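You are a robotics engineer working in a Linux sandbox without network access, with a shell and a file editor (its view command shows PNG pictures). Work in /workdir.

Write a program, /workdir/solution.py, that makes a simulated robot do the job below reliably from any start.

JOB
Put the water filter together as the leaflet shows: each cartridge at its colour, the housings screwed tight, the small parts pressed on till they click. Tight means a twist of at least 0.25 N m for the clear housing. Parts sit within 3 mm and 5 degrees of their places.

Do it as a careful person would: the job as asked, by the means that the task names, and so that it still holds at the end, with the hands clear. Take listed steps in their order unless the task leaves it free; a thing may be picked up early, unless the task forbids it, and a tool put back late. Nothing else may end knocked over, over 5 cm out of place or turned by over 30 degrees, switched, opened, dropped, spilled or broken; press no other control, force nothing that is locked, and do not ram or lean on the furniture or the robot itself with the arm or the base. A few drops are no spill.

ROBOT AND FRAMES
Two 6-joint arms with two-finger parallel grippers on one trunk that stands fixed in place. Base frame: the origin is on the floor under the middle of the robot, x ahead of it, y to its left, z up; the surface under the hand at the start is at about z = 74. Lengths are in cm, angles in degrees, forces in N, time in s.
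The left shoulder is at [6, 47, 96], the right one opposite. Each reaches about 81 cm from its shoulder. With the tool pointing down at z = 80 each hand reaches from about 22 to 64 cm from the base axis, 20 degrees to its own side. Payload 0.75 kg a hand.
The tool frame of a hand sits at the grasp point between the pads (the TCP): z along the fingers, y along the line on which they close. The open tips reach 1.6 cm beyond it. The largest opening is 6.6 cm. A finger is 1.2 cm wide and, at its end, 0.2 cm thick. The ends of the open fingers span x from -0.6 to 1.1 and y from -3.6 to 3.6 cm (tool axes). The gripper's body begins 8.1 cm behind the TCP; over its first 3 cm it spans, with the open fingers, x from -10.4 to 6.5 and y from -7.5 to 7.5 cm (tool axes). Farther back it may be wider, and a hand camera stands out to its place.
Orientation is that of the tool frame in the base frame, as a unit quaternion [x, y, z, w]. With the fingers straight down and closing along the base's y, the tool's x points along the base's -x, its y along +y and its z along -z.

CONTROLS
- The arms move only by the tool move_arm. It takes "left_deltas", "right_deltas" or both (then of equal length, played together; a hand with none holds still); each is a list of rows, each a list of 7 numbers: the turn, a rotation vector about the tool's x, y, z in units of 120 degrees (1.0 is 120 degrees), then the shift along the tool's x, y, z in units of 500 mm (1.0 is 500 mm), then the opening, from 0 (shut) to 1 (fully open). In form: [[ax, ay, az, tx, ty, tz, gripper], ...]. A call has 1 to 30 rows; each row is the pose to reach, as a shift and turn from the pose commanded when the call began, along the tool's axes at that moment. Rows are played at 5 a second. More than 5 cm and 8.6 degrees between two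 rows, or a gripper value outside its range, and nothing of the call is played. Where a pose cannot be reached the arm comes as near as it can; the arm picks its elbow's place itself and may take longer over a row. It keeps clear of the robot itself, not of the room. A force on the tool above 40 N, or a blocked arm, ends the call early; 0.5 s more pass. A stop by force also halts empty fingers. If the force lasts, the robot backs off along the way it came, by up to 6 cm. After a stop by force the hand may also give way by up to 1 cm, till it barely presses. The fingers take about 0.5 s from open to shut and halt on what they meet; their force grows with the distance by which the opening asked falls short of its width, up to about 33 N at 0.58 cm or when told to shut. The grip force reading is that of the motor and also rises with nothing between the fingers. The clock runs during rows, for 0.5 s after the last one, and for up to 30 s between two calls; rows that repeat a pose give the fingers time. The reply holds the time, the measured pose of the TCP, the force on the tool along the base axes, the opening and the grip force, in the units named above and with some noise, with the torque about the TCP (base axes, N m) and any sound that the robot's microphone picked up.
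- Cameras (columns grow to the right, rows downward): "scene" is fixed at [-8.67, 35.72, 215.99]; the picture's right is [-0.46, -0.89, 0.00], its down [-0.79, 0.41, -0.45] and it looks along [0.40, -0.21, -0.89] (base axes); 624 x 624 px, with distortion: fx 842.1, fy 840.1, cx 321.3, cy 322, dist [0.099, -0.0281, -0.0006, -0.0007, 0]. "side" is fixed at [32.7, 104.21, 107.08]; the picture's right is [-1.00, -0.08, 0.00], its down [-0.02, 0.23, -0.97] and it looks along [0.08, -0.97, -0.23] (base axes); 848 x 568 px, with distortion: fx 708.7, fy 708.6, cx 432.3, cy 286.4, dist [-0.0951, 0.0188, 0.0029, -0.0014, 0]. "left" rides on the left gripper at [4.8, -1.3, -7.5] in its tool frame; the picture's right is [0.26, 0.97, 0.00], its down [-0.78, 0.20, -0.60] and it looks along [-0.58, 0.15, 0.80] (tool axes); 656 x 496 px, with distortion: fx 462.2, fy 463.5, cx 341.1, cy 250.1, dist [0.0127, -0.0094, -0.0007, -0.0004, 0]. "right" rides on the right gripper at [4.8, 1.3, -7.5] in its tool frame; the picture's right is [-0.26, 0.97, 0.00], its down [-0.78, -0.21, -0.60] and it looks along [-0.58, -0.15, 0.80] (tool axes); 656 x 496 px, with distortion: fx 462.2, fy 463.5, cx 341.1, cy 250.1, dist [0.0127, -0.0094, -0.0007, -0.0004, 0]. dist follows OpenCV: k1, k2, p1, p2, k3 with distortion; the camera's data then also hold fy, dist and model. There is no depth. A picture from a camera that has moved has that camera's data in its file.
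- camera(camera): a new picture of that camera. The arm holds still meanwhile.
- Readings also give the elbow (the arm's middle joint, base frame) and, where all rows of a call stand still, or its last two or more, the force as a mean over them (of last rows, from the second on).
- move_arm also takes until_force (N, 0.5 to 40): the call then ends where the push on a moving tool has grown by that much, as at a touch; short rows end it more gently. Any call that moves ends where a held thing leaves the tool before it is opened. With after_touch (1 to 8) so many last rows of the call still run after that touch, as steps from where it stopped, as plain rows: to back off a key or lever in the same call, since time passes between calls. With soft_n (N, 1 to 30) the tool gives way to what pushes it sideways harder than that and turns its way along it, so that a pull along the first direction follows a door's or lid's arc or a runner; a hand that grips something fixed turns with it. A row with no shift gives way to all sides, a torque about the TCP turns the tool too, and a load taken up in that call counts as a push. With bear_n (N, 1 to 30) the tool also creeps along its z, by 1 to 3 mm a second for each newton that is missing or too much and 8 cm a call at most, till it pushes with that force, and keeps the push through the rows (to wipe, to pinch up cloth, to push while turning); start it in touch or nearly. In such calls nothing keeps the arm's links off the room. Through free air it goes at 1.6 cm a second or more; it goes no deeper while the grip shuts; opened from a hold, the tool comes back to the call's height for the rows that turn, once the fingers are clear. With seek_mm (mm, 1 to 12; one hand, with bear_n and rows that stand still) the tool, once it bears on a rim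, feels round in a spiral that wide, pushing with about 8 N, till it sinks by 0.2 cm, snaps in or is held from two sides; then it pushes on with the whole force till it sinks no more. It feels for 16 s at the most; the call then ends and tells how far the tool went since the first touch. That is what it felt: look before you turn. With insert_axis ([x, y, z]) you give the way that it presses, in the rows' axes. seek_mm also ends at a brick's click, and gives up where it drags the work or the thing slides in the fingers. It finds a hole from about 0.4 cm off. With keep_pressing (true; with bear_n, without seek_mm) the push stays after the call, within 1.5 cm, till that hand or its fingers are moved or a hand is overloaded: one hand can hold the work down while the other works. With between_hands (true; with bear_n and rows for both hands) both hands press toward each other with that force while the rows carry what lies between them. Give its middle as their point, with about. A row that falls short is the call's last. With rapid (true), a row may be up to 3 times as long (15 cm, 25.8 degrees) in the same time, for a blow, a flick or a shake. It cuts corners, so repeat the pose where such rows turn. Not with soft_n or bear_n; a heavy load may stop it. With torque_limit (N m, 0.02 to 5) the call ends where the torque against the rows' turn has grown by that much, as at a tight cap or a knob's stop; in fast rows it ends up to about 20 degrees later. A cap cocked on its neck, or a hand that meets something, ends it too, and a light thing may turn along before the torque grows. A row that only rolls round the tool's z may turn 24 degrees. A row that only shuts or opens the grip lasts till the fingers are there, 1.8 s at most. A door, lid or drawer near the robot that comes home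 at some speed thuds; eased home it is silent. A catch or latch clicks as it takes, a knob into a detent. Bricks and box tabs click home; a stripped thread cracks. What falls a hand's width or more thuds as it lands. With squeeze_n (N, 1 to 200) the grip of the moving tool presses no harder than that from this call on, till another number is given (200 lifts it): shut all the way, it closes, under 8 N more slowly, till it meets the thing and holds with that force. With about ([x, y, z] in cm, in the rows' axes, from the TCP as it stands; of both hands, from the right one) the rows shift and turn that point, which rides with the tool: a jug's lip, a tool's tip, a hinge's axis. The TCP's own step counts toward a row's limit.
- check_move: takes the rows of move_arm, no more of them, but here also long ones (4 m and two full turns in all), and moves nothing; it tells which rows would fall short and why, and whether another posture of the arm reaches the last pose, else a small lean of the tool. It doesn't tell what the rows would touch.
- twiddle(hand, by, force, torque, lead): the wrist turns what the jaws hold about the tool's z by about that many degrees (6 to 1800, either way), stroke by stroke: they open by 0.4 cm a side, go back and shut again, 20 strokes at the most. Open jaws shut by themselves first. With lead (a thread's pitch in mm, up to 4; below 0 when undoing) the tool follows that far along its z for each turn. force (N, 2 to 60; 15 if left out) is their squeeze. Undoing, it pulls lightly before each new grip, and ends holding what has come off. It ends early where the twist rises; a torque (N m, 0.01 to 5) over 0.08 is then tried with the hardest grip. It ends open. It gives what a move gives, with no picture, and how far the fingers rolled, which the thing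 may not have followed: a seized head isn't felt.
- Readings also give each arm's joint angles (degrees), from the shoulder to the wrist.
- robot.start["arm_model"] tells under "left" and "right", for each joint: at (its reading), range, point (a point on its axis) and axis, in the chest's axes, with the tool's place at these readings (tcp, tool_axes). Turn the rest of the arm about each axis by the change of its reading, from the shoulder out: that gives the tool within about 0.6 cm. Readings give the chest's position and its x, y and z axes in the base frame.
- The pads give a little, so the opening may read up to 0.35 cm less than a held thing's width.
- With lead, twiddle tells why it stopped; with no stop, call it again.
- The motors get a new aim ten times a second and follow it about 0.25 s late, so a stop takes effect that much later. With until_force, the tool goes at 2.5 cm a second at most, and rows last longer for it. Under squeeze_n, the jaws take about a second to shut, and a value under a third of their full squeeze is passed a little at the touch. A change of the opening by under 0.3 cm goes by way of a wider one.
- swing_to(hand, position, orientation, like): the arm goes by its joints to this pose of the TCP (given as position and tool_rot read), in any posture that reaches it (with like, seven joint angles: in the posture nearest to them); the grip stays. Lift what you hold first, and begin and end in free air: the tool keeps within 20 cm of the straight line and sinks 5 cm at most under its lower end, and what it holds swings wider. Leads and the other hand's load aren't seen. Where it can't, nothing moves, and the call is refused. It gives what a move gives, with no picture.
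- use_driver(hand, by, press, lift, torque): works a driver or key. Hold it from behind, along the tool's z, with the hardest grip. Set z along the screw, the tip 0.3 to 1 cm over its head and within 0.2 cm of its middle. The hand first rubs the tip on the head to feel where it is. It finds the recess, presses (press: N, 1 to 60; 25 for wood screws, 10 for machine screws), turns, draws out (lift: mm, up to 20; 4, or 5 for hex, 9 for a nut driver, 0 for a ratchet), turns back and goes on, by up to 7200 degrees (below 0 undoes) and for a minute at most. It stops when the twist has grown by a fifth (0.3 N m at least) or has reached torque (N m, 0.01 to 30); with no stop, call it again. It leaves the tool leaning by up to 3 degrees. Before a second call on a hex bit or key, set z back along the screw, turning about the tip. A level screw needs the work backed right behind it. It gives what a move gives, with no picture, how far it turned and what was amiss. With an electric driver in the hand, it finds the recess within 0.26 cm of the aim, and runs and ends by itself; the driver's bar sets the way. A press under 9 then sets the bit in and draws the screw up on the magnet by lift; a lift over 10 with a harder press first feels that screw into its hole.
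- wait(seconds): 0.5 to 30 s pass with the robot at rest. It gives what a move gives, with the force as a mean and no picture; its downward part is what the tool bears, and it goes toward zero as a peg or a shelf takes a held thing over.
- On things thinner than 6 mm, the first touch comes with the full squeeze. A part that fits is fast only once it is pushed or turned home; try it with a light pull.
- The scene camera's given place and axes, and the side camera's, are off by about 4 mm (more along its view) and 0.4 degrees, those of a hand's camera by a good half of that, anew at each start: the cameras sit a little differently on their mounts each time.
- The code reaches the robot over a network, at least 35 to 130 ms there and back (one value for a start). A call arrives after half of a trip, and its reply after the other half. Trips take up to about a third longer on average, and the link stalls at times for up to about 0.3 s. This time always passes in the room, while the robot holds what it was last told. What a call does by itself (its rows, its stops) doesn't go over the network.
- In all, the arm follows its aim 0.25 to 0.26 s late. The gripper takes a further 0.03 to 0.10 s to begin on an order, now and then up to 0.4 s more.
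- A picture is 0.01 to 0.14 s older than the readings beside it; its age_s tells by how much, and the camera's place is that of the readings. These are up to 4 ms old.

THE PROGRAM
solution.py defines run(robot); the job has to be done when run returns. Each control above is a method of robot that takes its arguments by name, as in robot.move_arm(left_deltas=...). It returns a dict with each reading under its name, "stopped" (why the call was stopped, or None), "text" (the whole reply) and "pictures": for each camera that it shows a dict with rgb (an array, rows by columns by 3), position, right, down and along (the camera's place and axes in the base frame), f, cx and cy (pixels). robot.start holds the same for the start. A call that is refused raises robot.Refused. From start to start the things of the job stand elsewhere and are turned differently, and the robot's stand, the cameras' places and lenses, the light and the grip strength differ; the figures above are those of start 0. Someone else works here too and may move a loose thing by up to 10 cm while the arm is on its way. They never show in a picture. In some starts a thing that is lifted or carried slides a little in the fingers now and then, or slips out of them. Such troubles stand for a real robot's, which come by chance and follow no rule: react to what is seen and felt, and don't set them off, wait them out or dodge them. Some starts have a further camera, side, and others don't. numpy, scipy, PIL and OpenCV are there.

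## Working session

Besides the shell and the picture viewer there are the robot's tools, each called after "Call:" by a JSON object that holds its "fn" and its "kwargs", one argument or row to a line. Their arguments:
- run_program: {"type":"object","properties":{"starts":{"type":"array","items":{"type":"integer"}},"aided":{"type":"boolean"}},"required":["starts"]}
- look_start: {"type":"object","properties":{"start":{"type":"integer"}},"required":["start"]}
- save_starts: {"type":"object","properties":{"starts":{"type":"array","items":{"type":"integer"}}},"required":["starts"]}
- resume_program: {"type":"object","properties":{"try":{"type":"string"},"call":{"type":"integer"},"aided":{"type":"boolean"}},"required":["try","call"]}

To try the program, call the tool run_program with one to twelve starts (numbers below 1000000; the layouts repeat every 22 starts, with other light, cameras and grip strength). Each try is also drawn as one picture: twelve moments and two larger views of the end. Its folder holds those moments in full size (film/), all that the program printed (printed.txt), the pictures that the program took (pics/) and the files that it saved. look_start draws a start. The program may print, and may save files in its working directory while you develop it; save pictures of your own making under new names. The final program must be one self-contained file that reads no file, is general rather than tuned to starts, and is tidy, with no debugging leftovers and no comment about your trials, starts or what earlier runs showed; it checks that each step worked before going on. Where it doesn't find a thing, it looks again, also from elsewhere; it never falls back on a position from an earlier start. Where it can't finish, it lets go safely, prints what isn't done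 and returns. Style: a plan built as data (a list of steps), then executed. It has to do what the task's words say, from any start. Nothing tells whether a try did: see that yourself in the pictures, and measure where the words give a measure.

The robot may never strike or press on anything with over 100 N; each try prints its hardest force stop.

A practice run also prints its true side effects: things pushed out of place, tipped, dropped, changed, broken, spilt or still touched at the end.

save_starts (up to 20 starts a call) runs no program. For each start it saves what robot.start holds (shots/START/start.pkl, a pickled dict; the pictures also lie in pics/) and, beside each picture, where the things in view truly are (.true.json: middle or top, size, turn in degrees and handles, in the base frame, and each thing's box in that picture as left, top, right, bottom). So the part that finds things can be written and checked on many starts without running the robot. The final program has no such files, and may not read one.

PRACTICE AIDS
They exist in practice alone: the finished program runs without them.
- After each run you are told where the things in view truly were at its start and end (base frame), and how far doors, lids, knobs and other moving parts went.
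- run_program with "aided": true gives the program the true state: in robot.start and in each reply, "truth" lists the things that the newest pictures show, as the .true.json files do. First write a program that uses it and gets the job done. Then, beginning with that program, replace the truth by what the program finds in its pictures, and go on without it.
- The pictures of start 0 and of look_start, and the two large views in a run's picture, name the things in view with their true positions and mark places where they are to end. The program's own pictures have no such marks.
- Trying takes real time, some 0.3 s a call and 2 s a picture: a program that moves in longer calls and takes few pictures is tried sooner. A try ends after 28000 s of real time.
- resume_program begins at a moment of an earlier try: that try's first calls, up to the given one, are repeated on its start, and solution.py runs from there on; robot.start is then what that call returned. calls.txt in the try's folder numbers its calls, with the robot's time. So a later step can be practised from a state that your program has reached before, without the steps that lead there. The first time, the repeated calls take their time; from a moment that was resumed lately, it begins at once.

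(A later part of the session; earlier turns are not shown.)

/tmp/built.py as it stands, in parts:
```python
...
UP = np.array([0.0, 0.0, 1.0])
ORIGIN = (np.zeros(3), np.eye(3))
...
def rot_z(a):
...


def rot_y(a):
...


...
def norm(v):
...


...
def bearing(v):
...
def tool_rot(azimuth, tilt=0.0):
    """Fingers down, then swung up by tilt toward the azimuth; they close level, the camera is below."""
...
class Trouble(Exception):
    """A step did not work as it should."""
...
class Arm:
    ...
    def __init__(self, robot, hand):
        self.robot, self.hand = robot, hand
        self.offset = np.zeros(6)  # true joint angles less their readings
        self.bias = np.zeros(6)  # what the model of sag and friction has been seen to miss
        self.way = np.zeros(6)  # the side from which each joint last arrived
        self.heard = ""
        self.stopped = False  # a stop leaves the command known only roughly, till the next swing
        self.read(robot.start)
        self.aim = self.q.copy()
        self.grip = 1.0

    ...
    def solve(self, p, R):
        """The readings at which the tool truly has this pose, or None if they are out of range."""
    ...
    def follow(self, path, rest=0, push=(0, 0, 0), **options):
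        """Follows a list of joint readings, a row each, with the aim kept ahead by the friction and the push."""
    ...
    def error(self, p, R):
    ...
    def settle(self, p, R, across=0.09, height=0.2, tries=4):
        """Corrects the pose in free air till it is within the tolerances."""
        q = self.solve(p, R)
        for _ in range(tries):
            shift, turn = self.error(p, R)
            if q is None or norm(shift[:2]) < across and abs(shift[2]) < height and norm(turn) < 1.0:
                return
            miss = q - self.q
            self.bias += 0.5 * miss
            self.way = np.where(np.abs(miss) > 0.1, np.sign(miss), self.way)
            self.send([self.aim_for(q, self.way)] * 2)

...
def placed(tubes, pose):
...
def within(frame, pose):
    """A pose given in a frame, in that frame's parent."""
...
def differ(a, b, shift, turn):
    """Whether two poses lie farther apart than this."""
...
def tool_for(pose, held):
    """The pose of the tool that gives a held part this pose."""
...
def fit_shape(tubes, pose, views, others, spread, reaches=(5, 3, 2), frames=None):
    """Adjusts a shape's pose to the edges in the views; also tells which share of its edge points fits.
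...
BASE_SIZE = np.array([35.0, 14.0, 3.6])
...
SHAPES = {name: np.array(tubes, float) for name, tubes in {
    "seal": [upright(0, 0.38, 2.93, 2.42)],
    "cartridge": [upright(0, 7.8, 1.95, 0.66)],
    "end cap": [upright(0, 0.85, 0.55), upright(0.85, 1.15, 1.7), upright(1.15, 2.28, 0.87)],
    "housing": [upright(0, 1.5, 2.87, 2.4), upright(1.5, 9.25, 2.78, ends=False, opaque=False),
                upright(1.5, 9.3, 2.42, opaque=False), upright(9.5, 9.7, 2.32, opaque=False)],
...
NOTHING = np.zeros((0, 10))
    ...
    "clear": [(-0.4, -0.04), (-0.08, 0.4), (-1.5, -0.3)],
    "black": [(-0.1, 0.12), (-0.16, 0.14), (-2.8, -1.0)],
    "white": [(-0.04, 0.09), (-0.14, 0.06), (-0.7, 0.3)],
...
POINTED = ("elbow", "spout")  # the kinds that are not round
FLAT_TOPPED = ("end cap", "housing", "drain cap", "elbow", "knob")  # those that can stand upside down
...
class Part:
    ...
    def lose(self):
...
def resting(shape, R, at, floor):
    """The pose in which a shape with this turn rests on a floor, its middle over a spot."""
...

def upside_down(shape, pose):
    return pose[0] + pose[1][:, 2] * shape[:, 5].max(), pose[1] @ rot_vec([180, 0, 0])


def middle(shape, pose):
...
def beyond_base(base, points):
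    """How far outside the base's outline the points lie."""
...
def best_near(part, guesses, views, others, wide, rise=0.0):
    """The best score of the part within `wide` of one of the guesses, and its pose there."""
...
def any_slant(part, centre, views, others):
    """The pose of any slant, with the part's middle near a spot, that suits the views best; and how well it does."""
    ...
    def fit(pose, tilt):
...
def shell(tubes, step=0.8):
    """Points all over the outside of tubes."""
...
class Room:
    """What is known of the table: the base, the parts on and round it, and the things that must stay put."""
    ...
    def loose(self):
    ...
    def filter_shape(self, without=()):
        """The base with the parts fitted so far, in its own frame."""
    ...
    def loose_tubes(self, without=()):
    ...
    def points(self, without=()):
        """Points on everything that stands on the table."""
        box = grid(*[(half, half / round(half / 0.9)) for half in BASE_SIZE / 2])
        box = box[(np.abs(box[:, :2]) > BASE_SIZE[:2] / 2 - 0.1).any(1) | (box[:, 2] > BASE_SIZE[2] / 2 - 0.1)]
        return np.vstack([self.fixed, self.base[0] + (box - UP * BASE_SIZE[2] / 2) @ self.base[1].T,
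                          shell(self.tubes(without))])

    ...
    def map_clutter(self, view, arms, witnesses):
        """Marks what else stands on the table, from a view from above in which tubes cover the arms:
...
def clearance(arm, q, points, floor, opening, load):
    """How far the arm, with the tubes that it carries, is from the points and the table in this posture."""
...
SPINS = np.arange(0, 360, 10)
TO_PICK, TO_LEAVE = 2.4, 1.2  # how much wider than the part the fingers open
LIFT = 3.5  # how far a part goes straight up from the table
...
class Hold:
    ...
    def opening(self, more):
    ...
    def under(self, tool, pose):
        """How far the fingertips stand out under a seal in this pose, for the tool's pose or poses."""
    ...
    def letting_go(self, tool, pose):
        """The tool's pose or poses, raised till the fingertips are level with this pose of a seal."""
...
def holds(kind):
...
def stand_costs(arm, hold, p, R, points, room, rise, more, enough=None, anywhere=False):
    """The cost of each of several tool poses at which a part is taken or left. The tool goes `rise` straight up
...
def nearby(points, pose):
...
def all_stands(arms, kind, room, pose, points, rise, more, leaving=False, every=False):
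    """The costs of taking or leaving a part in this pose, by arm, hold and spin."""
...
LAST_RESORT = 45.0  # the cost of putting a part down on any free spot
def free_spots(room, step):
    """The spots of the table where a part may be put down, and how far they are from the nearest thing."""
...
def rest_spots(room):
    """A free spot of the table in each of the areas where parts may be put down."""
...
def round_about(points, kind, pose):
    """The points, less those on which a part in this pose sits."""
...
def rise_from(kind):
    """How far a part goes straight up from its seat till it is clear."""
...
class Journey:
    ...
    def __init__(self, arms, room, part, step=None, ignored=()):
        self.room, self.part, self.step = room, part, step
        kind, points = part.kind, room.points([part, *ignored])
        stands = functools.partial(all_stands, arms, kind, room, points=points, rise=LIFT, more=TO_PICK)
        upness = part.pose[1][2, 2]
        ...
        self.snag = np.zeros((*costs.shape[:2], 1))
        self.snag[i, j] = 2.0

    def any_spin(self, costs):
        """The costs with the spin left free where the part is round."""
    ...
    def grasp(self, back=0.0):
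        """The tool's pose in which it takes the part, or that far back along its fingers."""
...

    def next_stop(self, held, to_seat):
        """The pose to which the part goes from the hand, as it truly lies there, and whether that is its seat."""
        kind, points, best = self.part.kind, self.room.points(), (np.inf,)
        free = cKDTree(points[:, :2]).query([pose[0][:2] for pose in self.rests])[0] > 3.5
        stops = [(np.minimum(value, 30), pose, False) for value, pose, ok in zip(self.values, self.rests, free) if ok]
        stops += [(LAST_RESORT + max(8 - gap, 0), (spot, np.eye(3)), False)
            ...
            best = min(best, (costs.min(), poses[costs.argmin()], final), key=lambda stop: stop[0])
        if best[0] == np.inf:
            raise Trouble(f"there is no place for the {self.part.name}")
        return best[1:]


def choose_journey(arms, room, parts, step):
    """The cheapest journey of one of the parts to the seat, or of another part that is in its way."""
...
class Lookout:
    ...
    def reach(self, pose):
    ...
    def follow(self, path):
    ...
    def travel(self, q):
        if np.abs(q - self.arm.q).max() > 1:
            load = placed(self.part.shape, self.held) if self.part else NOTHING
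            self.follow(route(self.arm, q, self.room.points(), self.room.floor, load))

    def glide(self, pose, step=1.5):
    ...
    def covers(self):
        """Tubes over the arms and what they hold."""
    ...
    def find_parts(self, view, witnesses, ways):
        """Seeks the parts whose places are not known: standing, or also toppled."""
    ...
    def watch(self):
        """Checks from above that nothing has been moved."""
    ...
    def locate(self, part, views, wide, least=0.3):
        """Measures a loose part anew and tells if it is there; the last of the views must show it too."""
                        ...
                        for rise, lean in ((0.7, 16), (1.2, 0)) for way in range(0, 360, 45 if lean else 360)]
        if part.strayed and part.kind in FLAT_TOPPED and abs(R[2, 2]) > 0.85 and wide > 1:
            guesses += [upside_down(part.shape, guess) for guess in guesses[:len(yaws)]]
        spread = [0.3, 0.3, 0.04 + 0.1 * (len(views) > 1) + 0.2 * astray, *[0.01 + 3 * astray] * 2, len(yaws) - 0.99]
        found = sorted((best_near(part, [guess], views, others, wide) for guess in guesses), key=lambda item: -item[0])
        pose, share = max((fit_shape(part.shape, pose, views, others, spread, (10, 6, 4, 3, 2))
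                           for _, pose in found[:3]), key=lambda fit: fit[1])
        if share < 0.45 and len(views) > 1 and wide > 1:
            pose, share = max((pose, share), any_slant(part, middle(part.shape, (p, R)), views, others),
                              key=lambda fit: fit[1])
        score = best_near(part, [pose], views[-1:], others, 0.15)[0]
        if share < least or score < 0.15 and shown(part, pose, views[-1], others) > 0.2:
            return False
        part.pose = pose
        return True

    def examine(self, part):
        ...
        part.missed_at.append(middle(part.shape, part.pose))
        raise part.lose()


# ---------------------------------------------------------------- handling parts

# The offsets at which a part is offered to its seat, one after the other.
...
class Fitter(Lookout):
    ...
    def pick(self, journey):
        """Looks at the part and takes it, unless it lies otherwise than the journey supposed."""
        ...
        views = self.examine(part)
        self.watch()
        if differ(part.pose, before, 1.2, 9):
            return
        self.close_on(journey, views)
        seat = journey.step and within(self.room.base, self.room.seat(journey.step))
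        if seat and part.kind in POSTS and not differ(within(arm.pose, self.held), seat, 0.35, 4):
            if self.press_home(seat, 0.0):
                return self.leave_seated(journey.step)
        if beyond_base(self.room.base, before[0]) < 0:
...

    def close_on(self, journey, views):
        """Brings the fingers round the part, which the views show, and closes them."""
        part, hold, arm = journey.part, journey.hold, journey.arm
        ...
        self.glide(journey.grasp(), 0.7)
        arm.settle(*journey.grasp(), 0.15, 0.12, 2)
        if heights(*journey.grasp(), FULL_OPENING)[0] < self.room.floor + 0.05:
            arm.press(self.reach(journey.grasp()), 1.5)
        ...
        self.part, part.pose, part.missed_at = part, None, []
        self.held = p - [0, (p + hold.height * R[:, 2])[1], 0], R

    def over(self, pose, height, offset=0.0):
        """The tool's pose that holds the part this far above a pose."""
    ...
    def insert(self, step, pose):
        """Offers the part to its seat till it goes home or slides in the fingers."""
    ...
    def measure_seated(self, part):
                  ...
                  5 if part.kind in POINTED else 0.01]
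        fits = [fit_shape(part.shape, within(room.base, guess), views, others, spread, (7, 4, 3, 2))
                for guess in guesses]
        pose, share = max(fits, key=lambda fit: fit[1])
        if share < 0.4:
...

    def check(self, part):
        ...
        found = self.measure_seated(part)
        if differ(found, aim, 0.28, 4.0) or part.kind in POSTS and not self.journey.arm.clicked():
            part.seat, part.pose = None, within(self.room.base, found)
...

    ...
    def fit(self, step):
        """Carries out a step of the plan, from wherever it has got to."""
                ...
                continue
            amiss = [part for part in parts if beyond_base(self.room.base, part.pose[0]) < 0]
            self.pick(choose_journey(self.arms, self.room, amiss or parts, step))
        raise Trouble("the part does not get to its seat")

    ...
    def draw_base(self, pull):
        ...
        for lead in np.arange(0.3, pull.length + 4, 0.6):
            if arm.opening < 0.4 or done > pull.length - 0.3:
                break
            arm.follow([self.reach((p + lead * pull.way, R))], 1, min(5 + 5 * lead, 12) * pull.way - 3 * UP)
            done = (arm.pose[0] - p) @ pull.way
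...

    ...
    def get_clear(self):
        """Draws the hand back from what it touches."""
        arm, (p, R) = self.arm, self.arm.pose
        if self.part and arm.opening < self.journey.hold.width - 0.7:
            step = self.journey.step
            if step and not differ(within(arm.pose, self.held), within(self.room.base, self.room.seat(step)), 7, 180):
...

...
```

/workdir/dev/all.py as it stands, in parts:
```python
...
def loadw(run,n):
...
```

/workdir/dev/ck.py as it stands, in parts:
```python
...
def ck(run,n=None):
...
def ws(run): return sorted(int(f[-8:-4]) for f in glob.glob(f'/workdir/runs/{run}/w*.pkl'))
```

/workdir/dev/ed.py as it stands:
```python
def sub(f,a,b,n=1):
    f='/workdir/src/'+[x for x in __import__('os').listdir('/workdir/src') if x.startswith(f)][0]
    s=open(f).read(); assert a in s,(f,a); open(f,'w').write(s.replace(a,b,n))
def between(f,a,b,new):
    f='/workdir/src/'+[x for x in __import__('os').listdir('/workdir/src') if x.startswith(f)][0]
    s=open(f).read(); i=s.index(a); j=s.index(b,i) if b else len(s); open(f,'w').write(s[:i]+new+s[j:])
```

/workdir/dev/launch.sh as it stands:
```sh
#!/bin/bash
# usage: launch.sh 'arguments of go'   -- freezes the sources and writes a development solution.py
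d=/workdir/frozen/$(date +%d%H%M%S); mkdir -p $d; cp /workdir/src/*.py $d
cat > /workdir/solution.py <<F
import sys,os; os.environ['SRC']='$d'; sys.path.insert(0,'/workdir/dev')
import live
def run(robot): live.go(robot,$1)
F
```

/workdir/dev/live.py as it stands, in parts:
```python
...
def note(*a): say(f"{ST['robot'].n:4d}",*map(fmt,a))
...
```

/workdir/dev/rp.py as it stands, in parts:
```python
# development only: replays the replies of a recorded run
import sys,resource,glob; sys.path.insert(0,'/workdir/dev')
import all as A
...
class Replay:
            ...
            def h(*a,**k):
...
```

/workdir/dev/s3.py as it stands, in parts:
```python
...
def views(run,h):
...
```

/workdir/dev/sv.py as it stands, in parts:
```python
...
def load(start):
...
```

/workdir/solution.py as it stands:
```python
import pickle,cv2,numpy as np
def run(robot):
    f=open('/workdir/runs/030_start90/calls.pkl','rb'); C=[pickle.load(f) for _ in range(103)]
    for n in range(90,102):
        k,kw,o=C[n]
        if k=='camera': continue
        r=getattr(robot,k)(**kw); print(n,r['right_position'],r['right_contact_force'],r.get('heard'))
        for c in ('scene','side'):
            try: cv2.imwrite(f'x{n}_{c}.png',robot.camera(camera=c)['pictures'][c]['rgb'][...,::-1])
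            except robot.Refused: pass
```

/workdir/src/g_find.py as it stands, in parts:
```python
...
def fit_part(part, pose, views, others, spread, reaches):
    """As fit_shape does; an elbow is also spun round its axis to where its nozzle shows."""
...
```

```bash
cd /workdir && awk '/checkpoint.*spout/{p=1} p' runs/030_start99/log.txt | cut -c1-170 | head -90; sed -n 15,75p runs/030_start93/log.txt | cut -c1-200
```

```text
== checkpoint 1051 t=1693.5 real=2413 ('spout', 'chrome', (13.5, 3.0), 0) mem=327 cpu=156
== checkpoint 1051 t=1693.5 real=2413 ('spout', 'chrome', (13.5, 3.0), 0) mem=327 cpu=156
1051 pick chrome spout [29.55 0.75 73.93] left 5.40 41 70 4.70 True
1055 locate chrome spout [0.33 -0.86 -0.08] [0.00 -0.00 -6.91] 0.50 0.59 1.00
1059 locate chrome spout [0.01 -0.02 -0.03] [-0.00 0.00 -0.10] 0.52 0.52 0.55
1063 at grasp [0.06 -0.00 0.01] [0.15 -0.05 -0.10] [-0.70 2.70 1.50] 0.78
1064 closed 0.83 0.80 [-0.02 -0.01 0.04] [0.10 -0.14 0.03]
1066 in hand [-0.09 0.01 0.17] [0.00 0.00 0.00] 0.67 1
1066 next stop 2.44 [64.20 3.94 77.55] True
1071 in hand [0.34 -0.02 0.20] [0.10 1.66 -0.08] 0.54 2
1077 offer [0.00 0.00 0.00] [0.07 -0.16 1.07] 1.10 [-6.10 4.70 4.70]
1080 in hand [-0.00 -0.00 0.07] [-0.00 0.00 -0.00] 0.46 1
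1086 offer [0.08 0.00 0.00] [0.18 -0.05 0.92] 1.10 [-2.00 2.00 2.90]
1089 in hand [-0.00 0.00 -0.06] [0.00 -0.00 0.00] 0.52 1
1095 offer [-0.07 0.07 0.00] [0.07 -0.23 1.09] 1.10 [-0.40 0.40 3.90]
1098 in hand [-0.00 0.00 0.01] [0.00 -0.00 0.00] 0.50 1
1102 offer [0.01 -0.12 0.00] [0.22 -0.35 1.05] 1.10 [0.80 -0.30 5.70]
1105 in hand [0.03 -0.00 0.19] [0.00 0.00 0.00] 0.56 1
1111 offer [0.08 0.11 0.00] [0.16 0.08 0.91] 1.10 [-6.20 5.20 6.30]
1114 in hand [-0.00 -0.01 0.00] [0.00 0.00 0.00] 0.51 1
1120 offer [-0.15 -0.03 0.00] [0.18 -0.08 0.90] 1.10 [0.30 -1.20 4.80]
1123 in hand [-0.00 -0.00 0.02] [-0.00 0.00 -0.00] 0.52 1
1129 offer [0.14 -0.09 0.00] [0.26 -0.15 0.93] 1.10 [-1.10 -0.10 2.80]
1132 in hand [-0.00 -0.00 0.00] [-0.00 0.00 -0.00] 0.53 1
1138 offer [-0.05 0.18 0.00] [0.12 0.22 0.89] 1.10 [-3.20 2.70 4.20]
1141 in hand [-0.00 -0.00 -0.00] [0.00 0.00 0.00] 0.53 1
1147 offer [-0.10 -0.18 0.00] [0.19 -0.25 0.88] 1.10 [-2.90 3.60 5.00]
1150 in hand [-0.01 0.00 0.03] [0.00 0.00 0.00] 0.55 1
1152 offer [0.21 0.08 0.00] [0.51 -0.07 0.88] 1.10 [0.30 -0.20 5.70]
1155 in hand [0.00 -0.00 -0.03] [-0.00 0.00 -0.00] 0.52 1
1161 offer [-0.23 0.09 0.00] [-0.13 -0.01 0.92] 1.10 [0.10 0.10 1.70]
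1164 in hand [-0.00 0.00 0.02] [-0.00 0.00 -0.00] 0.55 1
1166 offer [0.11 -0.24 0.00] [0.33 -0.43 0.90] 1.10 [1.70 -1.40 5.40]
1169 in hand [0.05 0.01 -0.02] [-0.00 0.00 -0.00] 0.50 1
1175 offer [0.08 0.27 0.00] [0.29 0.13 0.89] 1.10 [1.10 0.20 3.20]
1178 in hand [0.00 -0.01 0.00] [0.00 0.00 0.00] 0.45 1
1181 offer [-0.26 -0.15 0.00] [-0.13 -0.22 0.92] 1.10 [-1.90 0.70 2.40]
1184 in hand [0.00 0.00 -0.01] [0.00 0.00 0.00] 0.51 1
1184 TROUBLE the chrome spout does not go on
1188 next stop 6.57 [30.50 13.00 73.93] False
1191 in hand [0.50 0.02 0.13] [-0.18 2.61 0.17] 0.54 1
1191 next stop 6.57 [30.50 13.00 73.93] False
1194 in hand [0.06 0.02 -0.14] [0.00 0.00 0.00] 0.52 1
1198 set down [0.19 0.14 -0.10] [0.50 -1.30 -2.00]
1201 pick chrome spout [30.69 13.14 73.93] left 5.40 48 80 1.43 True
1205 base [-0.02 -0.10 0.04] 0.66 0.50
1209 locate chrome spout [0.12 0.05 -0.01] [0.00 0.00 1.58] 0.54 0.46 1.00
1213 locate chrome spout [-0.01 0.00 0.02] [0.00 0.00 -0.09] 0.54 0.53 0.56
1217 at grasp [-0.05 -0.08 0.09] [-0.19 -0.27 -0.16] [-0.40 0.40 1.80] 0.83
1218 closed 0.81 0.80 [-0.06 -0.06 0.08] [-0.17 -0.44 -0.41]
1220 in hand [0.05 -0.00 0.14] [-0.00 -0.00 -0.00] 0.45 1
1220 next stop 0.59 [64.35 3.86 77.59] True
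1224 in hand [-0.01 -0.00 0.07] [-0.00 -0.00 -0.00] 0.43 1
1230 offer [0.00 0.00 0.00] [0.28 -0.18 1.46] 1.10 [0.10 0.60 0.10]
1233 in hand [-0.01 -0.01 0.07] [0.00 0.00 0.00] 0.40 1
1239 offer [0.08 0.00 0.00] [0.22 0.06 0.79] 1.10 [-3.20 2.80 3.10]
   [1241 t=1942.7] heard: snap
1241 press 4 [0.06 0.04 -0.17] [6.80 -5.30 5.20] snap
1248 base [-0.02 -0.01 -0.02] 0.23 0.49
1248 seated chrome spout [0.01 -0.05 -0.02] [0.00 0.00 -0.58] 0.57 0.53
== checkpoint 1248 t=1950.3 real=2792 None mem=327 cpu=176
== end t=1955.1 real=2796
  42 found green elbow 0.65 ([44.60 5.48 74.38] [0.00 0.00 1.00] 90.00)
  42 found black knob 0.54 ([35.50 16.15 74.38] [0.00 0.00 1.00] 0.00)
  42 found chrome spout 0.22 ([41.45 -29.70 74.38] [0.00 0.00 1.00] 180.00)
== checkpoint 42 t=55.8 real=84 ('seal', 'red', (-12.0, 2.5), 0) mem=315 cpu=11
  42 early ()
== checkpoint 42 t=55.8 real=88 ('seal', 'red', (-12.0, 2.5), 0) mem=315 cpu=15
  42 pick red seal [54.95 47.13 75.98] left 0.19 41 250 0.55 True
  46 base [-0.03 0.01 0.01] 0.06 0.66
  48 locate red seal [-0.02 0.33 -0.02] [-0.00 0.00 0.00] 0.82 0.87 1.00
  52 locate red seal [-0.04 -0.04 0.08] [-0.00 -0.00 0.00] 0.65 0.78 1.00
  56 at grasp [-0.13 -0.02 -0.02] [-0.35 0.30 -0.09] [-4.20 -0.80 0.70] 0.95
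  57 closed 5.78 5.86 [-0.15 0.03 -0.17] [-0.12 0.24 0.11]
  59 in hand [-0.20 0.02 -0.03] [-3.66 0.09 -1.16] 0.87 1
  59 next stop 0.10 [59.27 -0.24 77.99] True
  62 in hand [0.01 -0.00 0.00] [0.00 -0.00 -0.00] 0.78 1
  72 in hand [0.00 0.00 0.00] [0.00 0.00 -0.00] 0.67 1
  72 seal at [0.10 0.02 1.10] [-0.01 0.01 1.00] [-1.10 1.40 0.40] 180
  79 base [-0.01 0.01 0.02] -0.01 0.66
  79 seated red seal [0.06 0.04 -0.00] [0.45 -0.21 0.00] 0.73 0.95
== checkpoint 79 t=128.5 real=167 ('seal', 'red', (-3.5, 2.5), 0) mem=315 cpu=23
  79 pick red seal [63.70 44.85 75.98] left 0.19 26 280 0.10 True
  81 locate red seal [-0.10 0.07 -0.00] [-0.00 0.00 -0.00] 0.82 0.87 1.00
  85 locate red seal [-0.05 -0.04 0.10] [-0.00 0.00 -0.00] 0.69 0.76 1.00
  89 at grasp [-0.07 -0.05 0.08] [-0.13 0.15 -0.25] [0.40 -0.50 0.40] 0.93
  90 closed 5.78 5.86 [-0.07 -0.05 0.12] [0.05 0.09 -0.52]
  92 in hand [-0.09 0.02 0.03] [-2.67 -0.60 -1.12] 0.75 1
  92 next stop 0.01 [59.13 8.27 78.02] True
  95 in hand [0.01 -0.00 -0.01] [0.00 0.00 -0.00] 0.71 1
 103 in hand [-0.02 0.00 0.05] [0.00 0.00 -0.00] 0.48 1
 103 seal at [0.13 -0.03 0.80] [-0.00 0.00 1.00] [6.20 -4.00 -1.40] 0
 110 base [0.02 0.02 -0.00] -0.02 0.62
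 110 seated red seal [0.01 0.02 -0.01] [0.31 -1.07 -0.00] 0.71 0.93
== checkpoint 110 t=176.4 real=230 ('seal', 'red', (5.0, 2.5), 0) mem=315 cpu=30
 110 pick red seal [72.45 42.38 75.98] left 0.19 26 350 2.87 True
 112 locate red seal [-0.11 0.01 0.04] [-0.00 -0.00 -0.00] 0.76 0.87 1.00
 116 locate red seal [-0.02 -0.00 0.03] [-0.00 -0.00 -0.00] 0.81 0.78 1.00
 121 at grasp [0.01 0.04 0.04] [0.02 -0.07 0.04] [-3.30 0.70 1.10] 1.00
 122 closed 5.78 5.86 [-0.11 0.02 -0.11] [0.11 0.09 -0.15]
 124 in hand [-0.19 0.01 -0.18] [0.34 -0.23 -0.17] 0.75 1
 124 next stop 0.00 [59.03 16.79 78.01] True
 127 in hand [-0.00 0.00 0.00] [0.00 -0.00 -0.00] 0.74 1
 137 in hand [0.01 0.00 -0.01] [-0.00 0.00 0.00] 0.49 1
 137 seal at [0.04 0.02 0.72] [-0.00 0.00 1.00] [6.30 -3.40 -1.70] 0
 144 base [-0.00 0.02 -0.02] 0.02 0.68
 144 seated red seal [0.02 0.00 0.02] [0.66 -1.33 -0.00] 0.66 0.92
== checkpoint 144 t=220.8 real=292 ('cartridge', 'white', (-12.0, 2.5), 0) mem=315 cpu=35
 144 pick white cartridge [35.50 27.00 74.38] left 5.20 41 230 0.87 True
 146 locate white cartridge [-0.73 0.04 -0.06] [-0.00 -0.00 0.00] 0.48 0.82 1.00
 150 locate white cartridge [0.14 -0.09 -0.08] [-0.00 -0.00 0.00] 0.54 0.78 0.78
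 153 at grasp [-0.02 -0.09 -0.00] [-0.32 0.48 -0.21] [-0.30 -0.10 1.30] 0.78
 154 closed 3.69 3.90 [0.04 -0.05 0.04] [-0.24 0.29 -0.38]
 156 in hand [-0.02 0.02 0.09] [-0.00 0.00 0.00] 0.78 1
 156 next stop 0.37 [59.28 -0.19 77.99] True
 159 in hand [0.01 0.00 -0.00] [-0.00 0.00 0.00] 0.65 1
 165 offer [0.00 0.00 0.00] [0.13 -0.05 1.17] 1.50 [-1.00 1.10 0.80]
 167 press 6 [-0.01 0.05 0.00] [6.00 -5.80 6.50] 
 168 in hand [-0.07 0.00 0.08] [-0.10 -1.06 0.09] 0.72 1
 168 home? [0.07 -0.02 -0.01] [-0.01 0.01 1.00]
 175 base [-0.00 -0.04 0.04] -0.16 0.65
 175 seated white cartridge [0.06 0.00 -0.06] [-0.40 0.08 0.00] 0.89 0.91
== checkpoint 175 t=267.2 real=349 ('cartridge', 'black', (-3.5, 2.5), 0) mem=315 cpu=38
```

```bash
cd /workdir && grep -v "stops so far" runs/030_start93/log.txt | awk '/checkpoint.*elbow/{p=1} p' | cut -c1-200 | head -70; grep -h "stopped" runs/030_start93/log.txt | cut -c1-250 | grep -v torque | head; cat runs/030_start93/printed.txt | tail
```

```text
== checkpoint 809 t=1407.5 real=2076 ('elbow', 'green', (-15.0, -4.6), 180) mem=315 cpu=118
 809 too far 3.02 0.00 left (13.50 -4.00) 26 [-3.00 0.00 0.00]
 818 pull 0.30 [0.00 -0.26 -0.08] [-0.75 -0.57 0.38] 0.54 [11.10 0.60 -4.40] 0.67
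 819 pull 0.90 [0.00 -0.34 -0.03] [-0.93 -1.18 0.67] 1.28 [17.20 0.10 1.30] 0.67
 820 pull 1.50 [0.00 -0.38 -0.05] [-1.03 -1.88 1.16] 2.01 [17.70 3.70 1.20] 0.67
 821 pull 2.10 [0.00 -0.39 -0.04] [-1.14 -1.84 1.25] 2.61 [17.40 3.00 2.50] 0.67
 822 pull 2.70 [0.00 -0.44 -0.03] [-1.19 -1.78 1.35] 3.33 [17.10 2.50 2.00] 0.67
 829 base [-0.34 0.38 0.06] -0.00 0.50
 829 too far 4.34 0.00 left (13.50 -4.00) 26 [4.60 -3.86 0.00]
 836 pull 0.30 [-0.19 -0.23 0.08] [0.45 0.33 -0.55] 0.11 [-13.70 10.60 5.40] 0.66
 837 pull 0.90 [-0.42 -0.50 0.05] [1.34 0.72 -1.80] 1.08 [-14.80 13.30 1.40] 0.66
 838 pull 1.50 [-0.55 -0.66 0.03] [2.42 1.04 -2.54] 2.02 [-12.10 12.70 0.00] 0.66
 839 pull 2.10 [-0.66 -0.79 0.04] [2.79 0.95 -2.94] 2.61 [-12.90 12.50 -1.10] 0.66
 840 pull 2.70 [-0.77 -0.92 0.04] [2.93 0.99 -3.22] 3.21 [-12.80 12.60 -1.60] 0.66
 840 TROUBLE a pose is out of reach
 845 too far 2.07 0.00 right (-15.00 -4.60) 61 [-2.00 0.00 0.00]
 849 base [0.01 0.06 -0.07] 0.46 0.66
 858 pull 0.30 [0.00 0.17 -0.04] [0.54 0.12 -0.66] 0.37 [14.30 0.70 -0.40] 0.98
 859 pull 0.90 [0.00 0.31 -0.02] [0.63 0.48 -1.12] 0.93 [14.30 -2.80 0.50] 0.98
 860 pull 1.50 [0.00 0.39 -0.02] [0.99 0.60 -1.36] 1.40 [16.10 -4.70 1.70] 0.98
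 861 pull 2.10 [0.00 0.35 -0.04] [1.02 0.57 -1.41] 1.46 [-1.10 0.30 1.70] 0.98
 862 pull 2.70 [0.00 0.55 -0.01] [0.72 0.75 -0.89] 2.51 [-0.20 1.20 1.00] 0.98
 869 base [-0.32 -0.35 -0.09] 0.47 0.54
== checkpoint 869 t=1507.7 real=2246 ('elbow', 'green', (-15.0, -4.6), 180) mem=315 cpu=125
 869 pick green elbow [44.60 5.48 74.38] right 1.80 26 340 9.20 False
 875 locate green elbow [-0.02 0.05 -0.12] [-0.00 -0.00 6.59] 0.70 0.70 1.00
 879 locate green elbow [-0.00 0.00 0.01] [-0.00 -0.00 -0.08] 0.69 0.61 1.00
 882 at grasp [-0.04 0.02 -0.02] [-0.17 0.26 0.03] [-3.60 -3.60 1.00] 0.94
 883 closed 2.25 2.34 [-0.11 -0.01 -0.06] [0.08 0.23 -0.06]
 885 in hand [-0.09 -0.00 0.11] [-0.05 -0.00 -0.10] 0.51 1
 885 next stop 9.18 [36.50 -5.00 74.38] False
 888 in hand [0.00 0.01 -0.00] [0.12 0.00 0.24] 0.51 1
 891 set down [0.20 -0.27 -0.19] [0.20 0.80 1.40]
 894 pick green elbow [36.70 -5.27 74.38] right 2.30 48 150 4.10 True
 898 locate green elbow [-0.02 -0.07 -0.19] [-0.00 -0.00 0.43] 0.72 0.73 1.00
 902 locate green elbow [0.01 0.02 0.07] [0.00 -0.00 -0.37] 0.53 0.60 1.00
 907 at grasp [-0.03 -0.06 0.00] [-0.07 0.27 -0.09] [-1.20 -4.50 2.10] 0.91
 908 closed 2.25 2.34 [-0.04 -0.07 -0.08] [-0.02 0.35 0.07]
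 910 in hand [0.03 0.03 0.02] [-0.32 -0.64 0.71] 0.62 1
 910 next stop 1.08 [64.41 -4.97 77.99] True
 914 in hand [0.01 -0.01 -0.01] [0.58 0.01 0.53] 0.58 1
 918 offer [0.00 0.00 0.00] [-0.00 0.02 0.51] 1.10 [-2.40 -1.30 2.10]
 920 press 4 [-0.04 -0.01 0.02] [1.80 1.90 7.60] snap
 927 base [-0.01 0.01 0.03] -0.04 0.54
 927 seated green elbow [-0.04 0.09 0.05] [-0.00 0.00 0.38] 0.71 0.61
== checkpoint 927 t=1596.8 real=2350 ('drain cap', 'yellow', (0.8, -4.8), 0) mem=315 cpu=137
 927 too far 9.22 0.00 left (13.50 3.00) 26 [-5.64 2.05 0.00]
 932 base [-0.04 -0.04 0.01] 0.06 0.60
 939 pull 0.30 [-0.02 -0.05 0.00] [-1.84 0.70 1.76] 0.55 [17.20 -8.30 -0.30] 1.15
 940 pull 0.90 [0.05 0.15 0.02] [-2.42 0.09 2.69] 1.43 [17.10 -9.10 1.00] 1.15
 941 pull 1.50 [0.14 0.38 0.02] [-2.92 -0.36 3.76] 2.42 [18.00 -9.10 0.30] 1.16
 942 pull 2.10 [0.17 0.47 0.01] [-3.07 -0.22 4.15] 2.99 [15.90 -11.80 0.70] 1.15
 943 pull 2.70 [0.21 0.59 0.05] [-3.26 -0.23 4.50] 3.62 [17.50 -10.80 0.90] 1.16
 944 pull 3.30 [0.25 0.67 0.05] [-3.22 -0.20 4.50] 4.27 [17.20 -12.20 1.30] 1.16
 945 pull 3.90 [0.27 0.75 0.05] [-3.29 -0.22 4.61] 4.99 [17.40 -11.50 0.70] 1.18
 946 pull 4.50 [0.28 0.77 0.05] [-3.04 -0.08 5.00] 5.41 [17.00 -11.90 0.70] 1.18
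 947 pull 5.10 [0.31 0.85 0.05] [-2.97 -0.06 5.17] 6.03 [17.00 -11.90 1.00] 1.17
 954 base [-0.43 -1.08 -0.02] 0.57 0.60
== checkpoint 954 t=1636.1 real=2425 ('drain cap', 'yellow', (0.8, -4.8), 0) mem=315 cpu=140
 954 pick yellow drain cap [74.50 -21.30 74.38] right 1.70 48 20 19.51 False
 957 locate yellow drain cap [0.22 0.04 0.01] [-0.00 -0.00 0.00] 0.55 0.75 1.00
 961 locate yellow drain cap [-0.34 0.00 0.23] [-0.00 -0.00 -0.00] 0.64 0.67 1.00
 965 at grasp [-0.05 0.03 -0.03] [0.15 -0.22 0.17] [-5.90 -2.20 1.80] 0.97
 966 closed 1.85 1.94 [-0.03 -0.09 0.02] [-0.23 -0.35 0.09]
 968 in hand [0.03 -0.00 0.12] [0.00 -0.00 -0.00] 0.68 1
 968 next stop 14.40 [36.50 -5.00 74.38] False
 971 in hand [0.01 0.01 -0.01] [0.00 -0.00 -0.00] 0.72 1
 974 set down [0.24 -0.11 -0.16] [-2.30 -1.40 5.00]
 977 pick yellow drain cap [36.74 -5.11 74.38] left 1.70 55 110 9.21 True
 980 locate yellow drain cap [-0.14 -0.00 -0.00] [0.00 -0.00 0.00] 0.55 0.72 1.00
   [861 t=1495.1] stops so far: 1 | stopped in row 1 (right hand): the arm was blocked; the commanded pose is now the measured one
   [862 t=1496.9] stops so far: 2 | stopped in row 4 (right hand): the arm was blocked; the commanded pose is now the measured one
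Trying again: the blue end cap is not where it was.
Trying again: a pose is out of reach.
```

```bash
cd /workdir && cat > /tmp/e3.py <<'E'
import sys; sys.path.insert(0,'/workdir/dev')
from ed import *
sub('f_','"black": [(-0.1, 0.12), (-0.16, 0.14), (-2.8, -1.0)]','"black": [(-0.1, 0.17), (-0.26, 0.14), (-2.8, -0.9)]')
# locate
between('k_','        if part.strayed and part.kind in FLAT_TOPPED and abs','        score = best_near(part, [pose], views[-1:]','''        spread = [0.3, 0.3, 0.04 + 0.1 * (len(views) > 1) + 0.2 * astray, *[0.01 + 3 * astray] * 2, len(yaws) - 0.99]
        found = sorted((best_near(part, [guess], views, others, wide) for guess in guesses), key=lambda item: -item[0])
        starts = [pose for _, pose in found[:3]]
        if part.strayed and part.kind in FLAT_TOPPED and abs(R[2, 2]) > 0.85 and wide > 1:
            starts.append(best_near(part, [upside_down(part.shape, starts[0])], views, others, 0.7)[1])
        pose, share = max((fit_part(part, pose, views, others, spread, (10, 6, 4, 3, 2)) for pose in starts),
                          key=lambda fit: fit[1])
        if share < (0.62 if astray else 0.45) and len(views) > 1 and wide > 1:
            slanted = any_slant(part, middle(part.shape, pose), views, others)
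            note('any slant', share, slanted[1])
            pose, share = slanted if slanted[1] > share + 0.05 else (pose, share)
''')
sub('k_','''            load = placed(self.part.shape, self.held) if self.part else NOTHING
''','''            load, self.arm.bias = placed(self.part.shape, self.held) if self.part else NOTHING, np.zeros(6)
''')
sub('b_','self.bias += 0.5 * miss','self.bias = np.clip(self.bias + 0.5 * miss, -0.8, 0.8)')
sub('b_','# what the model of sag and friction has been seen to miss','# what the model of sag and friction has been seen to miss hereabouts')
sub('l_','''        arm, (p, R) = self.arm, self.arm.pose
        if self.part and arm.opening''','''        arm, (p, R) = self.arm, self.arm.pose
        arm.bias = np.zeros(6)
        if self.part and arm.opening''')
sub('l_','''        fits = [fit_shape(part.shape, within(room.base, guess), views, others, spread, (7, 4, 3, 2))
                for guess in guesses]
''','''        fits = [fit_part(part, within(room.base, guess), views, others, spread, (7, 4, 3, 2)) for guess in guesses]
''')
# pulls
sub('l_','''            if arm.opening < 0.4 or done > pull.length - 0.3:
                break
            arm.follow([self.reach((p + lead * pull.way, R))], 1,''','''            q = arm.solve(p + lead * pull.way, R)
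            if q is None or arm.opening < 0.4 or done > pull.length - 0.3:
                break
            arm.follow([q], 1,''')
# room
sub('h_','''        """Points on everything that stands on the table."""
''','''        """Points on everything that stands on the table; loose parts get a margin."""
        tubes = np.vstack([placed(self.filter_shape(without), self.base),
                           self.loose_tubes(without) + 0.25 * np.eye(10)[6]])
''')
sub('h_','''        return np.vstack([self.fixed, self.base[0] + (box - UP * BASE_SIZE[2] / 2) @ self.base[1].T,
                          shell(self.tubes(without))])''','''        return np.vstack([self.fixed, self.base[0] + (box - UP * BASE_SIZE[2] / 2) @ self.base[1].T, shell(tubes)])''')
# journey
sub('j_','''        self.snag[i, j] = 2.0
''','''        self.snag[i, j] = 2.0
        self.supposed = part.pose, self.grasp_cost() if self.cost < np.inf else np.inf
''')
sub('j_','''    def next_stop(self''','''    def grasp_cost(self):
        p, R = self.grasp()
        points = nearby(self.room.points([self.part]), self.part.pose)
        return stand_costs(self.arm, self.hold, p[None], R[None], points, self.room, self.rise, TO_PICK)[0]

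    def spoilt(self):
        """Whether the part has turned out to lie so far from its supposed pose that a new journey is needed."""
        pose, cost = self.supposed
        return differ(self.part.pose, pose, 1.2, 9) or self.grasp_cost() > cost + 3

    def next_stop(self''')
between('j_','        stops = [(np.minimum(value, 30)','        if best[0] == np.inf:\n            raise Trouble(f"there is no place','''        def spun(pose, free):
            return [(pose[0], pose[1] @ rot_z(spin)) for spin in (SPINS if free else [0])]

        stops = [(np.minimum(value, 30), spun(pose, round_), False)
                 for value, pose, ok in zip(self.values, self.rests, clear) if ok]
        stops += [(LAST_RESORT + max(8 - gap, 0), spun((spot, np.eye(3)), True), False)
                  for spot, gap in zip(*free_spots(self.room, 4.0))]
        for spot, tilt in itertools.product(rest_spots(self.room), (0, 20, 35, 50)):
            leaning = [resting(self.part.shape, tool_rot(way, tilt) @ held[1], spot, spot[2]) for way in SPINS]
            stops.append((2 * LAST_RESORT - 20 * leaning[0][1][2, 2], leaning, False))
        if to_seat and self.step and self.hold.under(tool_for(ORIGIN, held), ORIGIN) < 1.0:
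            stops.append((0, spun(within(self.room.base, self.room.seat(self.step)), round_), True))
        for value, poses, final in sorted(stops, key=lambda stop: stop[0]):
            if value >= best[0]:
                break
            tools = [np.array(stack) for stack in zip(*[tool_for(pose, held) for pose in poses])]
            p, R = self.hold.letting_go(tools, poses[0])
            around = round_about(nearby(points, poses[0]), kind, poses[0])
            costs = value + stand_costs(self.arm, self.hold, p, R, around, self.room,
                                        rise_from(kind) if final else LIFT, TO_LEAVE, 6)
            best = min(best, (costs.min(), poses[costs.argmin()], final), key=lambda stop: stop[0])
''')
sub('j_','''        free = cKDTree(points[:, :2]).query([pose[0][:2] for pose in self.rests])[0] > 3.5
''','''        clear = cKDTree(points[:, :2]).query([pose[0][:2] for pose in self.rests])[0] > 3.5
        round_ = kind not in POINTED

''')
sub('j_','''        """The pose to which the part goes from the hand, as it truly lies there, and whether that is its seat."""''','''        """The pose to which the part goes from the hand, as it truly lies there, and whether that is its seat.
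        If it has slid so far that it cannot be set down straight, it is let go leaning."""''')
# pick
sub('l_','''        self.watch()
        if differ(part.pose, before, 1.2, 9):
            return
        self.close_on(journey, views)
        seat = journey.step and within(self.room.base, self.room.seat(journey.step))
''','''        self.watch()
        seat = journey.step and within(self.room.base, self.room.seat(journey.step))
        if seat and part.kind in ("seal", "cartridge", "end cap") and not amiss(part.kind, part.pose, seat, 0.2, 3):
            part.pose, part.step, part.seat = None, journey.step, self.room.seat(journey.step)
            return
        if journey.spoilt() or not self.close_on(journey, views):
            return
''')
sub('l_','''        """Brings the fingers round the part, which the views show, and closes them."""''','''        """Brings the fingers round the part, which the views show, and closes them, unless the journey is spoilt."""''')
sub('l_','''            raise part.lose()
        self.glide(journey.grasp(3))
''','''            raise part.lose()
        if journey.spoilt():
            return False
        self.glide(journey.grasp(3))
''')
sub('l_','''        arm.settle(*journey.grasp(), 0.15, 0.12, 2)
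''','''        if differ(arm.pose, journey.grasp(), 0.9, 3):
            raise Trouble(f"the fingers do not get round the {part.name}")
        arm.settle(*journey.grasp(), 0.15, 0.12, 2)
''')
sub('l_','''        self.held = p - [0, (p + hold.height * R[:, 2])[1], 0], R
''','''        self.held = p - [0, (p + hold.height * R[:, 2])[1], 0], R
        return True
''')
sub('l_','''        if differ(found, aim, 0.28, 4.0) or''','''        if amiss(part.kind, found, aim, 0.28, 4.0) or''')
sub('f_','''def upside_down(''','''def amiss(kind, pose, aim, shift, turn):
    """Whether a part is farther than this from where it should be; a round one may be spun any way."""
    leaning = np.degrees(np.arccos(min(pose[1][:, 2] @ aim[1][:, 2], 1)))
    return leaning > turn or differ(pose, aim, shift, turn if kind in POINTED else 360)


def upside_down(''')
sub('l_','''            amiss = [part for part in parts if beyond_base(self.room.base, part.pose[0]) < 0]
            self.pick(choose_journey(self.arms, self.room, amiss or parts, step))''','''            on_base = [part for part in parts if beyond_base(self.room.base, part.pose[0]) < 0]
            self.pick(choose_journey(self.arms, self.room, on_base or parts, step))''')
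E
python /tmp/e3.py && python dev/build.py /tmp/built.py; grep -n "before" src/l_fit.py | head; sed -n '/def next_stop/,/^def choose/p' src/j_ways.py
```

```text
unused: set()
unused methods: []
2357 lines -> /tmp/built.py
22:        views, part, before, hold = [self.look()], self.part, self.held, self.journey.hold
25:        self.held, share = held_pose(part, before, hold.pad, views)
26:        if clear and (share < 0.35 or differ(before, self.held, 0.6, 9)):
29:            self.held, share = held_pose(part, before, hold.pad, views)
30:        note('in hand', self.held[0] - before[0], turn_of(self.held[1] @ before[1].T), share, len(views))
32:        return differ(before, self.held, 0.5, 4)
36:        part, hold, arm, before = journey.part, journey.hold, journey.arm, journey.part.pose
57:        if beyond_base(self.room.base, before[0]) < 0:
263:        seat, tight, before = SEATS[part.kind], False, np.inf
268:            if askew or height > max(seat.leave, before) - 0.12:
    def next_stop(self, held, to_seat):
        """The pose to which the part goes from the hand, as it truly lies there, and whether that is its seat.
        If it has slid so far that it cannot be set down straight, it is let go leaning."""
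        kind, points, best = self.part.kind, self.room.points(), (np.inf,)
        clear = cKDTree(points[:, :2]).query([pose[0][:2] for pose in self.rests])[0] > 3.5
        round_ = kind not in POINTED

        def spun(pose, free):
            return [(pose[0], pose[1] @ rot_z(spin)) for spin in (SPINS if free else [0])]

        stops = [(np.minimum(value, 30), spun(pose, round_), False)
                 for value, pose, ok in zip(self.values, self.rests, clear) if ok]
        stops += [(LAST_RESORT + max(8 - gap, 0), spun((spot, np.eye(3)), True), False)
                  for spot, gap in zip(*free_spots(self.room, 4.0))]
        for spot, tilt in itertools.product(rest_spots(self.room), (0, 20, 35, 50)):
            leaning = [resting(self.part.shape, tool_rot(way, tilt) @ held[1], spot, spot[2]) for way in SPINS]
            stops.append((2 * LAST_RESORT - 20 * leaning[0][1][2, 2], leaning, False))
        if to_seat and self.step and self.hold.under(tool_for(ORIGIN, held), ORIGIN) < 1.0:
            stops.append((0, spun(within(self.room.base, self.room.seat(self.step)), round_), True))
        for value, poses, final in sorted(stops, key=lambda stop: stop[0]):
            if value >= best[0]:
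                break
            tools = [np.array(stack) for stack in zip(*[tool_for(pose, held) for pose in poses])]
            p, R = self.hold.letting_go(tools, poses[0])
            around = round_about(nearby(points, poses[0]), kind, poses[0])
            costs = value + stand_costs(self.arm, self.hold, p, R, around, self.room,
                                        rise_from(kind) if final else LIFT, TO_LEAVE, 6)
            best = min(best, (costs.min(), poses[costs.argmin()], final), key=lambda stop: stop[0])
        if best[0] == np.inf:
            raise Trouble(f"there is no place for the {self.part.name}")
        note('next stop', best[0], best[1][0], best[2])
        return best[1:]


def choose_journey(arms, room, parts, step):
```

```bash
cd /workdir && cat > /tmp/e4.py <<'E'
import sys; sys.path.insert(0,'/workdir/dev')
from ed import *
sub('j_','''        self.supposed = part.pose, self.grasp_cost() if self.cost < np.inf else np.inf
''','')
sub('j_','self.room, self.part, self.step = room, part, step','self.room, self.part, self.step, self.start = room, part, step, part.pose')
between('j_','    def grasp_cost(self):','    def next_stop(self','''    def spoilt(self):
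        """Whether the part has turned out to lie so that a new journey is needed."""
        part, q = self.part, self.arm.solve(*self.grasp())
        if q is None or differ(part.pose, self.start, 1.2, 9):
            return True
        points = round_about(self.room.points([part]), part.kind, part.pose)
        points = points[points[:, 2] > min(part.pose[0][2], middle(part.shape, part.pose)[2]) + 1]
        note('room to grasp', clearance(self.arm, q, points, 0, self.hold.opening(TO_PICK), NOTHING))
        return clearance(self.arm, q, points, 0, self.hold.opening(TO_PICK), NOTHING) < -0.05

''')
sub('l_','''        part, hold, arm, before = journey.part, journey.hold, journey.arm, journey.part.pose
        note('pick', part.name, part.pose[0], arm.hand, hold.height, hold.tilt,''','''        part, arm = journey.part, journey.arm
        note('pick', part.name, part.pose[0], arm.hand, journey.hold.height, journey.hold.tilt,''')
sub('l_','beyond_base(self.room.base, before[0])','beyond_base(self.room.base, journey.start[0])')
sub('l_','''        if differ(arm.pose, journey.grasp(), 0.9, 3):
''','''        note('come to grasp', *arm.error(*journey.grasp()))
        if differ(arm.pose, journey.grasp(), 1.1, 4):
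''')
E
python /tmp/e4.py && python dev/build.py /tmp/built.py
cat > /tmp/t6.py <<'E'
from ck import *
L=[]; A.note=lambda *a:L.append(a)
def loc(run,n,name,pose,strayed=False,cnt=2):
    W=ws(run); views=[loadw(run,k) for k in [k for k in W if k<=n][-cnt:]]
    f=ck(run,n); part=min([p for p in f.room.parts if p.name==name and not p.seat],key=lambda p:norm(p.pose[0]-pose[0]) if p.pose else 50); part.pose=pose; part.strayed=strayed
    L.clear(); t=time.time(); ok=f.locate(part,views,1.5)
    print(run,n,ok,part.pose[0],part.pose[1][:,2],round(bearing(part.pose[1][:,0])),[np.round(x,2).tolist() for a in L for x in a[1:] if isinstance(x,(float,np.floating))],round(time.time()-t,1)); return f,part
I=np.eye(3); a=np.array
loc('030_start90',87,'red seal',(a([58.2,-3.45,78.82]),rot_y(2.7)))
loc('030_start104',939,'green elbow',(a([42.67,-34.25,74.]),rot_z(-90)))
loc('030_start106',814,'green elbow',(a([62.47,-37.4,74.08]),rot_z(-50)))
for n in (965,981,1005): loc('030_start91',n,'black knob',(a([36.55,2.5,73.79]),I),True)
loc('030_start91',971,'black knob',upside_down(SHAPES['knob'],(a([36.55,2.5,73.79]),I)),True)
loc('030_start91',1195,'black knob',(a([36.66,-5.23,73.79]),I))
loc('030_start91',1191,'black knob',(a([36.66,-5.23,73.79]),I),cnt=1)
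loc('030_start91',1373,'black knob',(a([27.53,-11.24,73.79]),I),True)
loc('030_start91',1403,'black knob',(a([27.53,-11.24,73.79]),I),True)
loc('030_start91',1384,'black knob',upside_down(SHAPES['knob'],(a([27.45,-11.2,73.85]),I)),True,3)
E
dev/py /tmp/t6.py
```

```text
unused: set()
unused methods: []
2355 lines -> /tmp/built.py
030_start90 87 True [57.42 -3.97 78.72] [-0.32 -0.17  0.93] -140 [0.45, 0.93, 0.93, 0.98, 1.0] 5.0
030_start104 939 True [ 42.71 -34.51  74.02] [ 0. -0.  1.] 36 [0.74, 0.67, 1.0] 0.9
030_start106 814 True [ 62.55 -37.43  74.02] [0. 0. 1.] 161 [0.68, 0.65, 1.0] 0.9
030_start91 965 True [36.38  2.4  74.05] [0. 0. 1.] 0 [0.71, 0.65, 1.0] 0.2
030_start91 981 True [36.37  2.42 74.03] [0. 0. 1.] 0 [0.76, 0.6, 1.0] 0.1
030_start91 1005 True [36.35  2.39 74.03] [0. 0. 1.] 0 [0.75, 0.64, 1.0] 0.1
030_start91 971 True [36.35  2.38 74.06] [0.01 0.01 1.  ] -23 [0.73, 0.63, 1.0] 0.3
030_start91 1195 True [37.48 -5.42 76.47] [-0.02  0.03 -1.  ] -67 [0.33, 0.66, 0.66, 0.67, 1.0] 8.4
030_start91 1191 False [36.66 -5.23 73.79] [0. 0. 1.] 0 [0.25, 0.42, 1.0] 0.1
030_start91 1373 True [ 27.49 -11.15  76.59] [-0.  0. -1.] 0 [0.73, 0.62, 1.0] 0.2
030_start91 1403 True [ 27.45 -11.18  76.31] [-0. -0. -1.] 0 [0.55, 0.44, 1.0] 0.2
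030_start91 1384 True [ 27.42 -11.24  76.38] [-0.01  0.01 -1.  ] -27 [0.49, 0.48, 0.49, 0.29, 1.0] 14.7
```

```bash
cd /workdir && cat > /tmp/t7.py <<'E'
from sv import *
new=Room.points
def old(self,without=()):
    P=new(self,without); n=len(shell(np.vstack([placed(self.filter_shape(without), self.base), self.loose_tubes(without)+.25*np.eye(10)[6]])))
    return np.vstack([P[:-n],shell(self.tubes(without))])
for s in map(int,sys.argv[1:]):
    f,v,w=load(s); room=f.room
    f.find_parts(v,w,[False]); room.map_clutter(v,f.covers(),w); o=f'{s}({s%22}):'
    for part in room.loose():
        c=[(all_stands(f.arms,part.kind,room,part.pose,fn(room,[part]),LIFT,TO_PICK)+[h.cost for h in holds(part.kind)]).min() for fn in (old,new)]
        if c[1]>c[0]+1 or c[1]>12: o+=f' {part.kind} {c[0]:.1f}->{c[1]:.1f}'
    print(o,flush=True)
E
(dev/py /tmp/t7.py 44 46 50 51 52 53 54 57 59 61 67 > /tmp/o1 2>&1 &  dev/py /tmp/t7.py 69 70 71 77 78 80 82 85 104 106 108 109 > /tmp/o2 2>&1; wait; cat /tmp/o1 /tmp/o2)
```

```text
44(0):
46(2): knob inf->inf
50(6):
51(7):
52(8):
53(9):
54(10): knob 4.1->5.8
57(13):
59(15):
61(17):
67(1):
69(3):
70(4):
71(5):
77(11):
78(12):
80(14):
82(16):
85(19):
104(16):
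106(18):
108(20):
109(21): drain cap inf->inf
```

```bash
cd /workdir && dev/launch.sh ""
```

```text
(no output)
```

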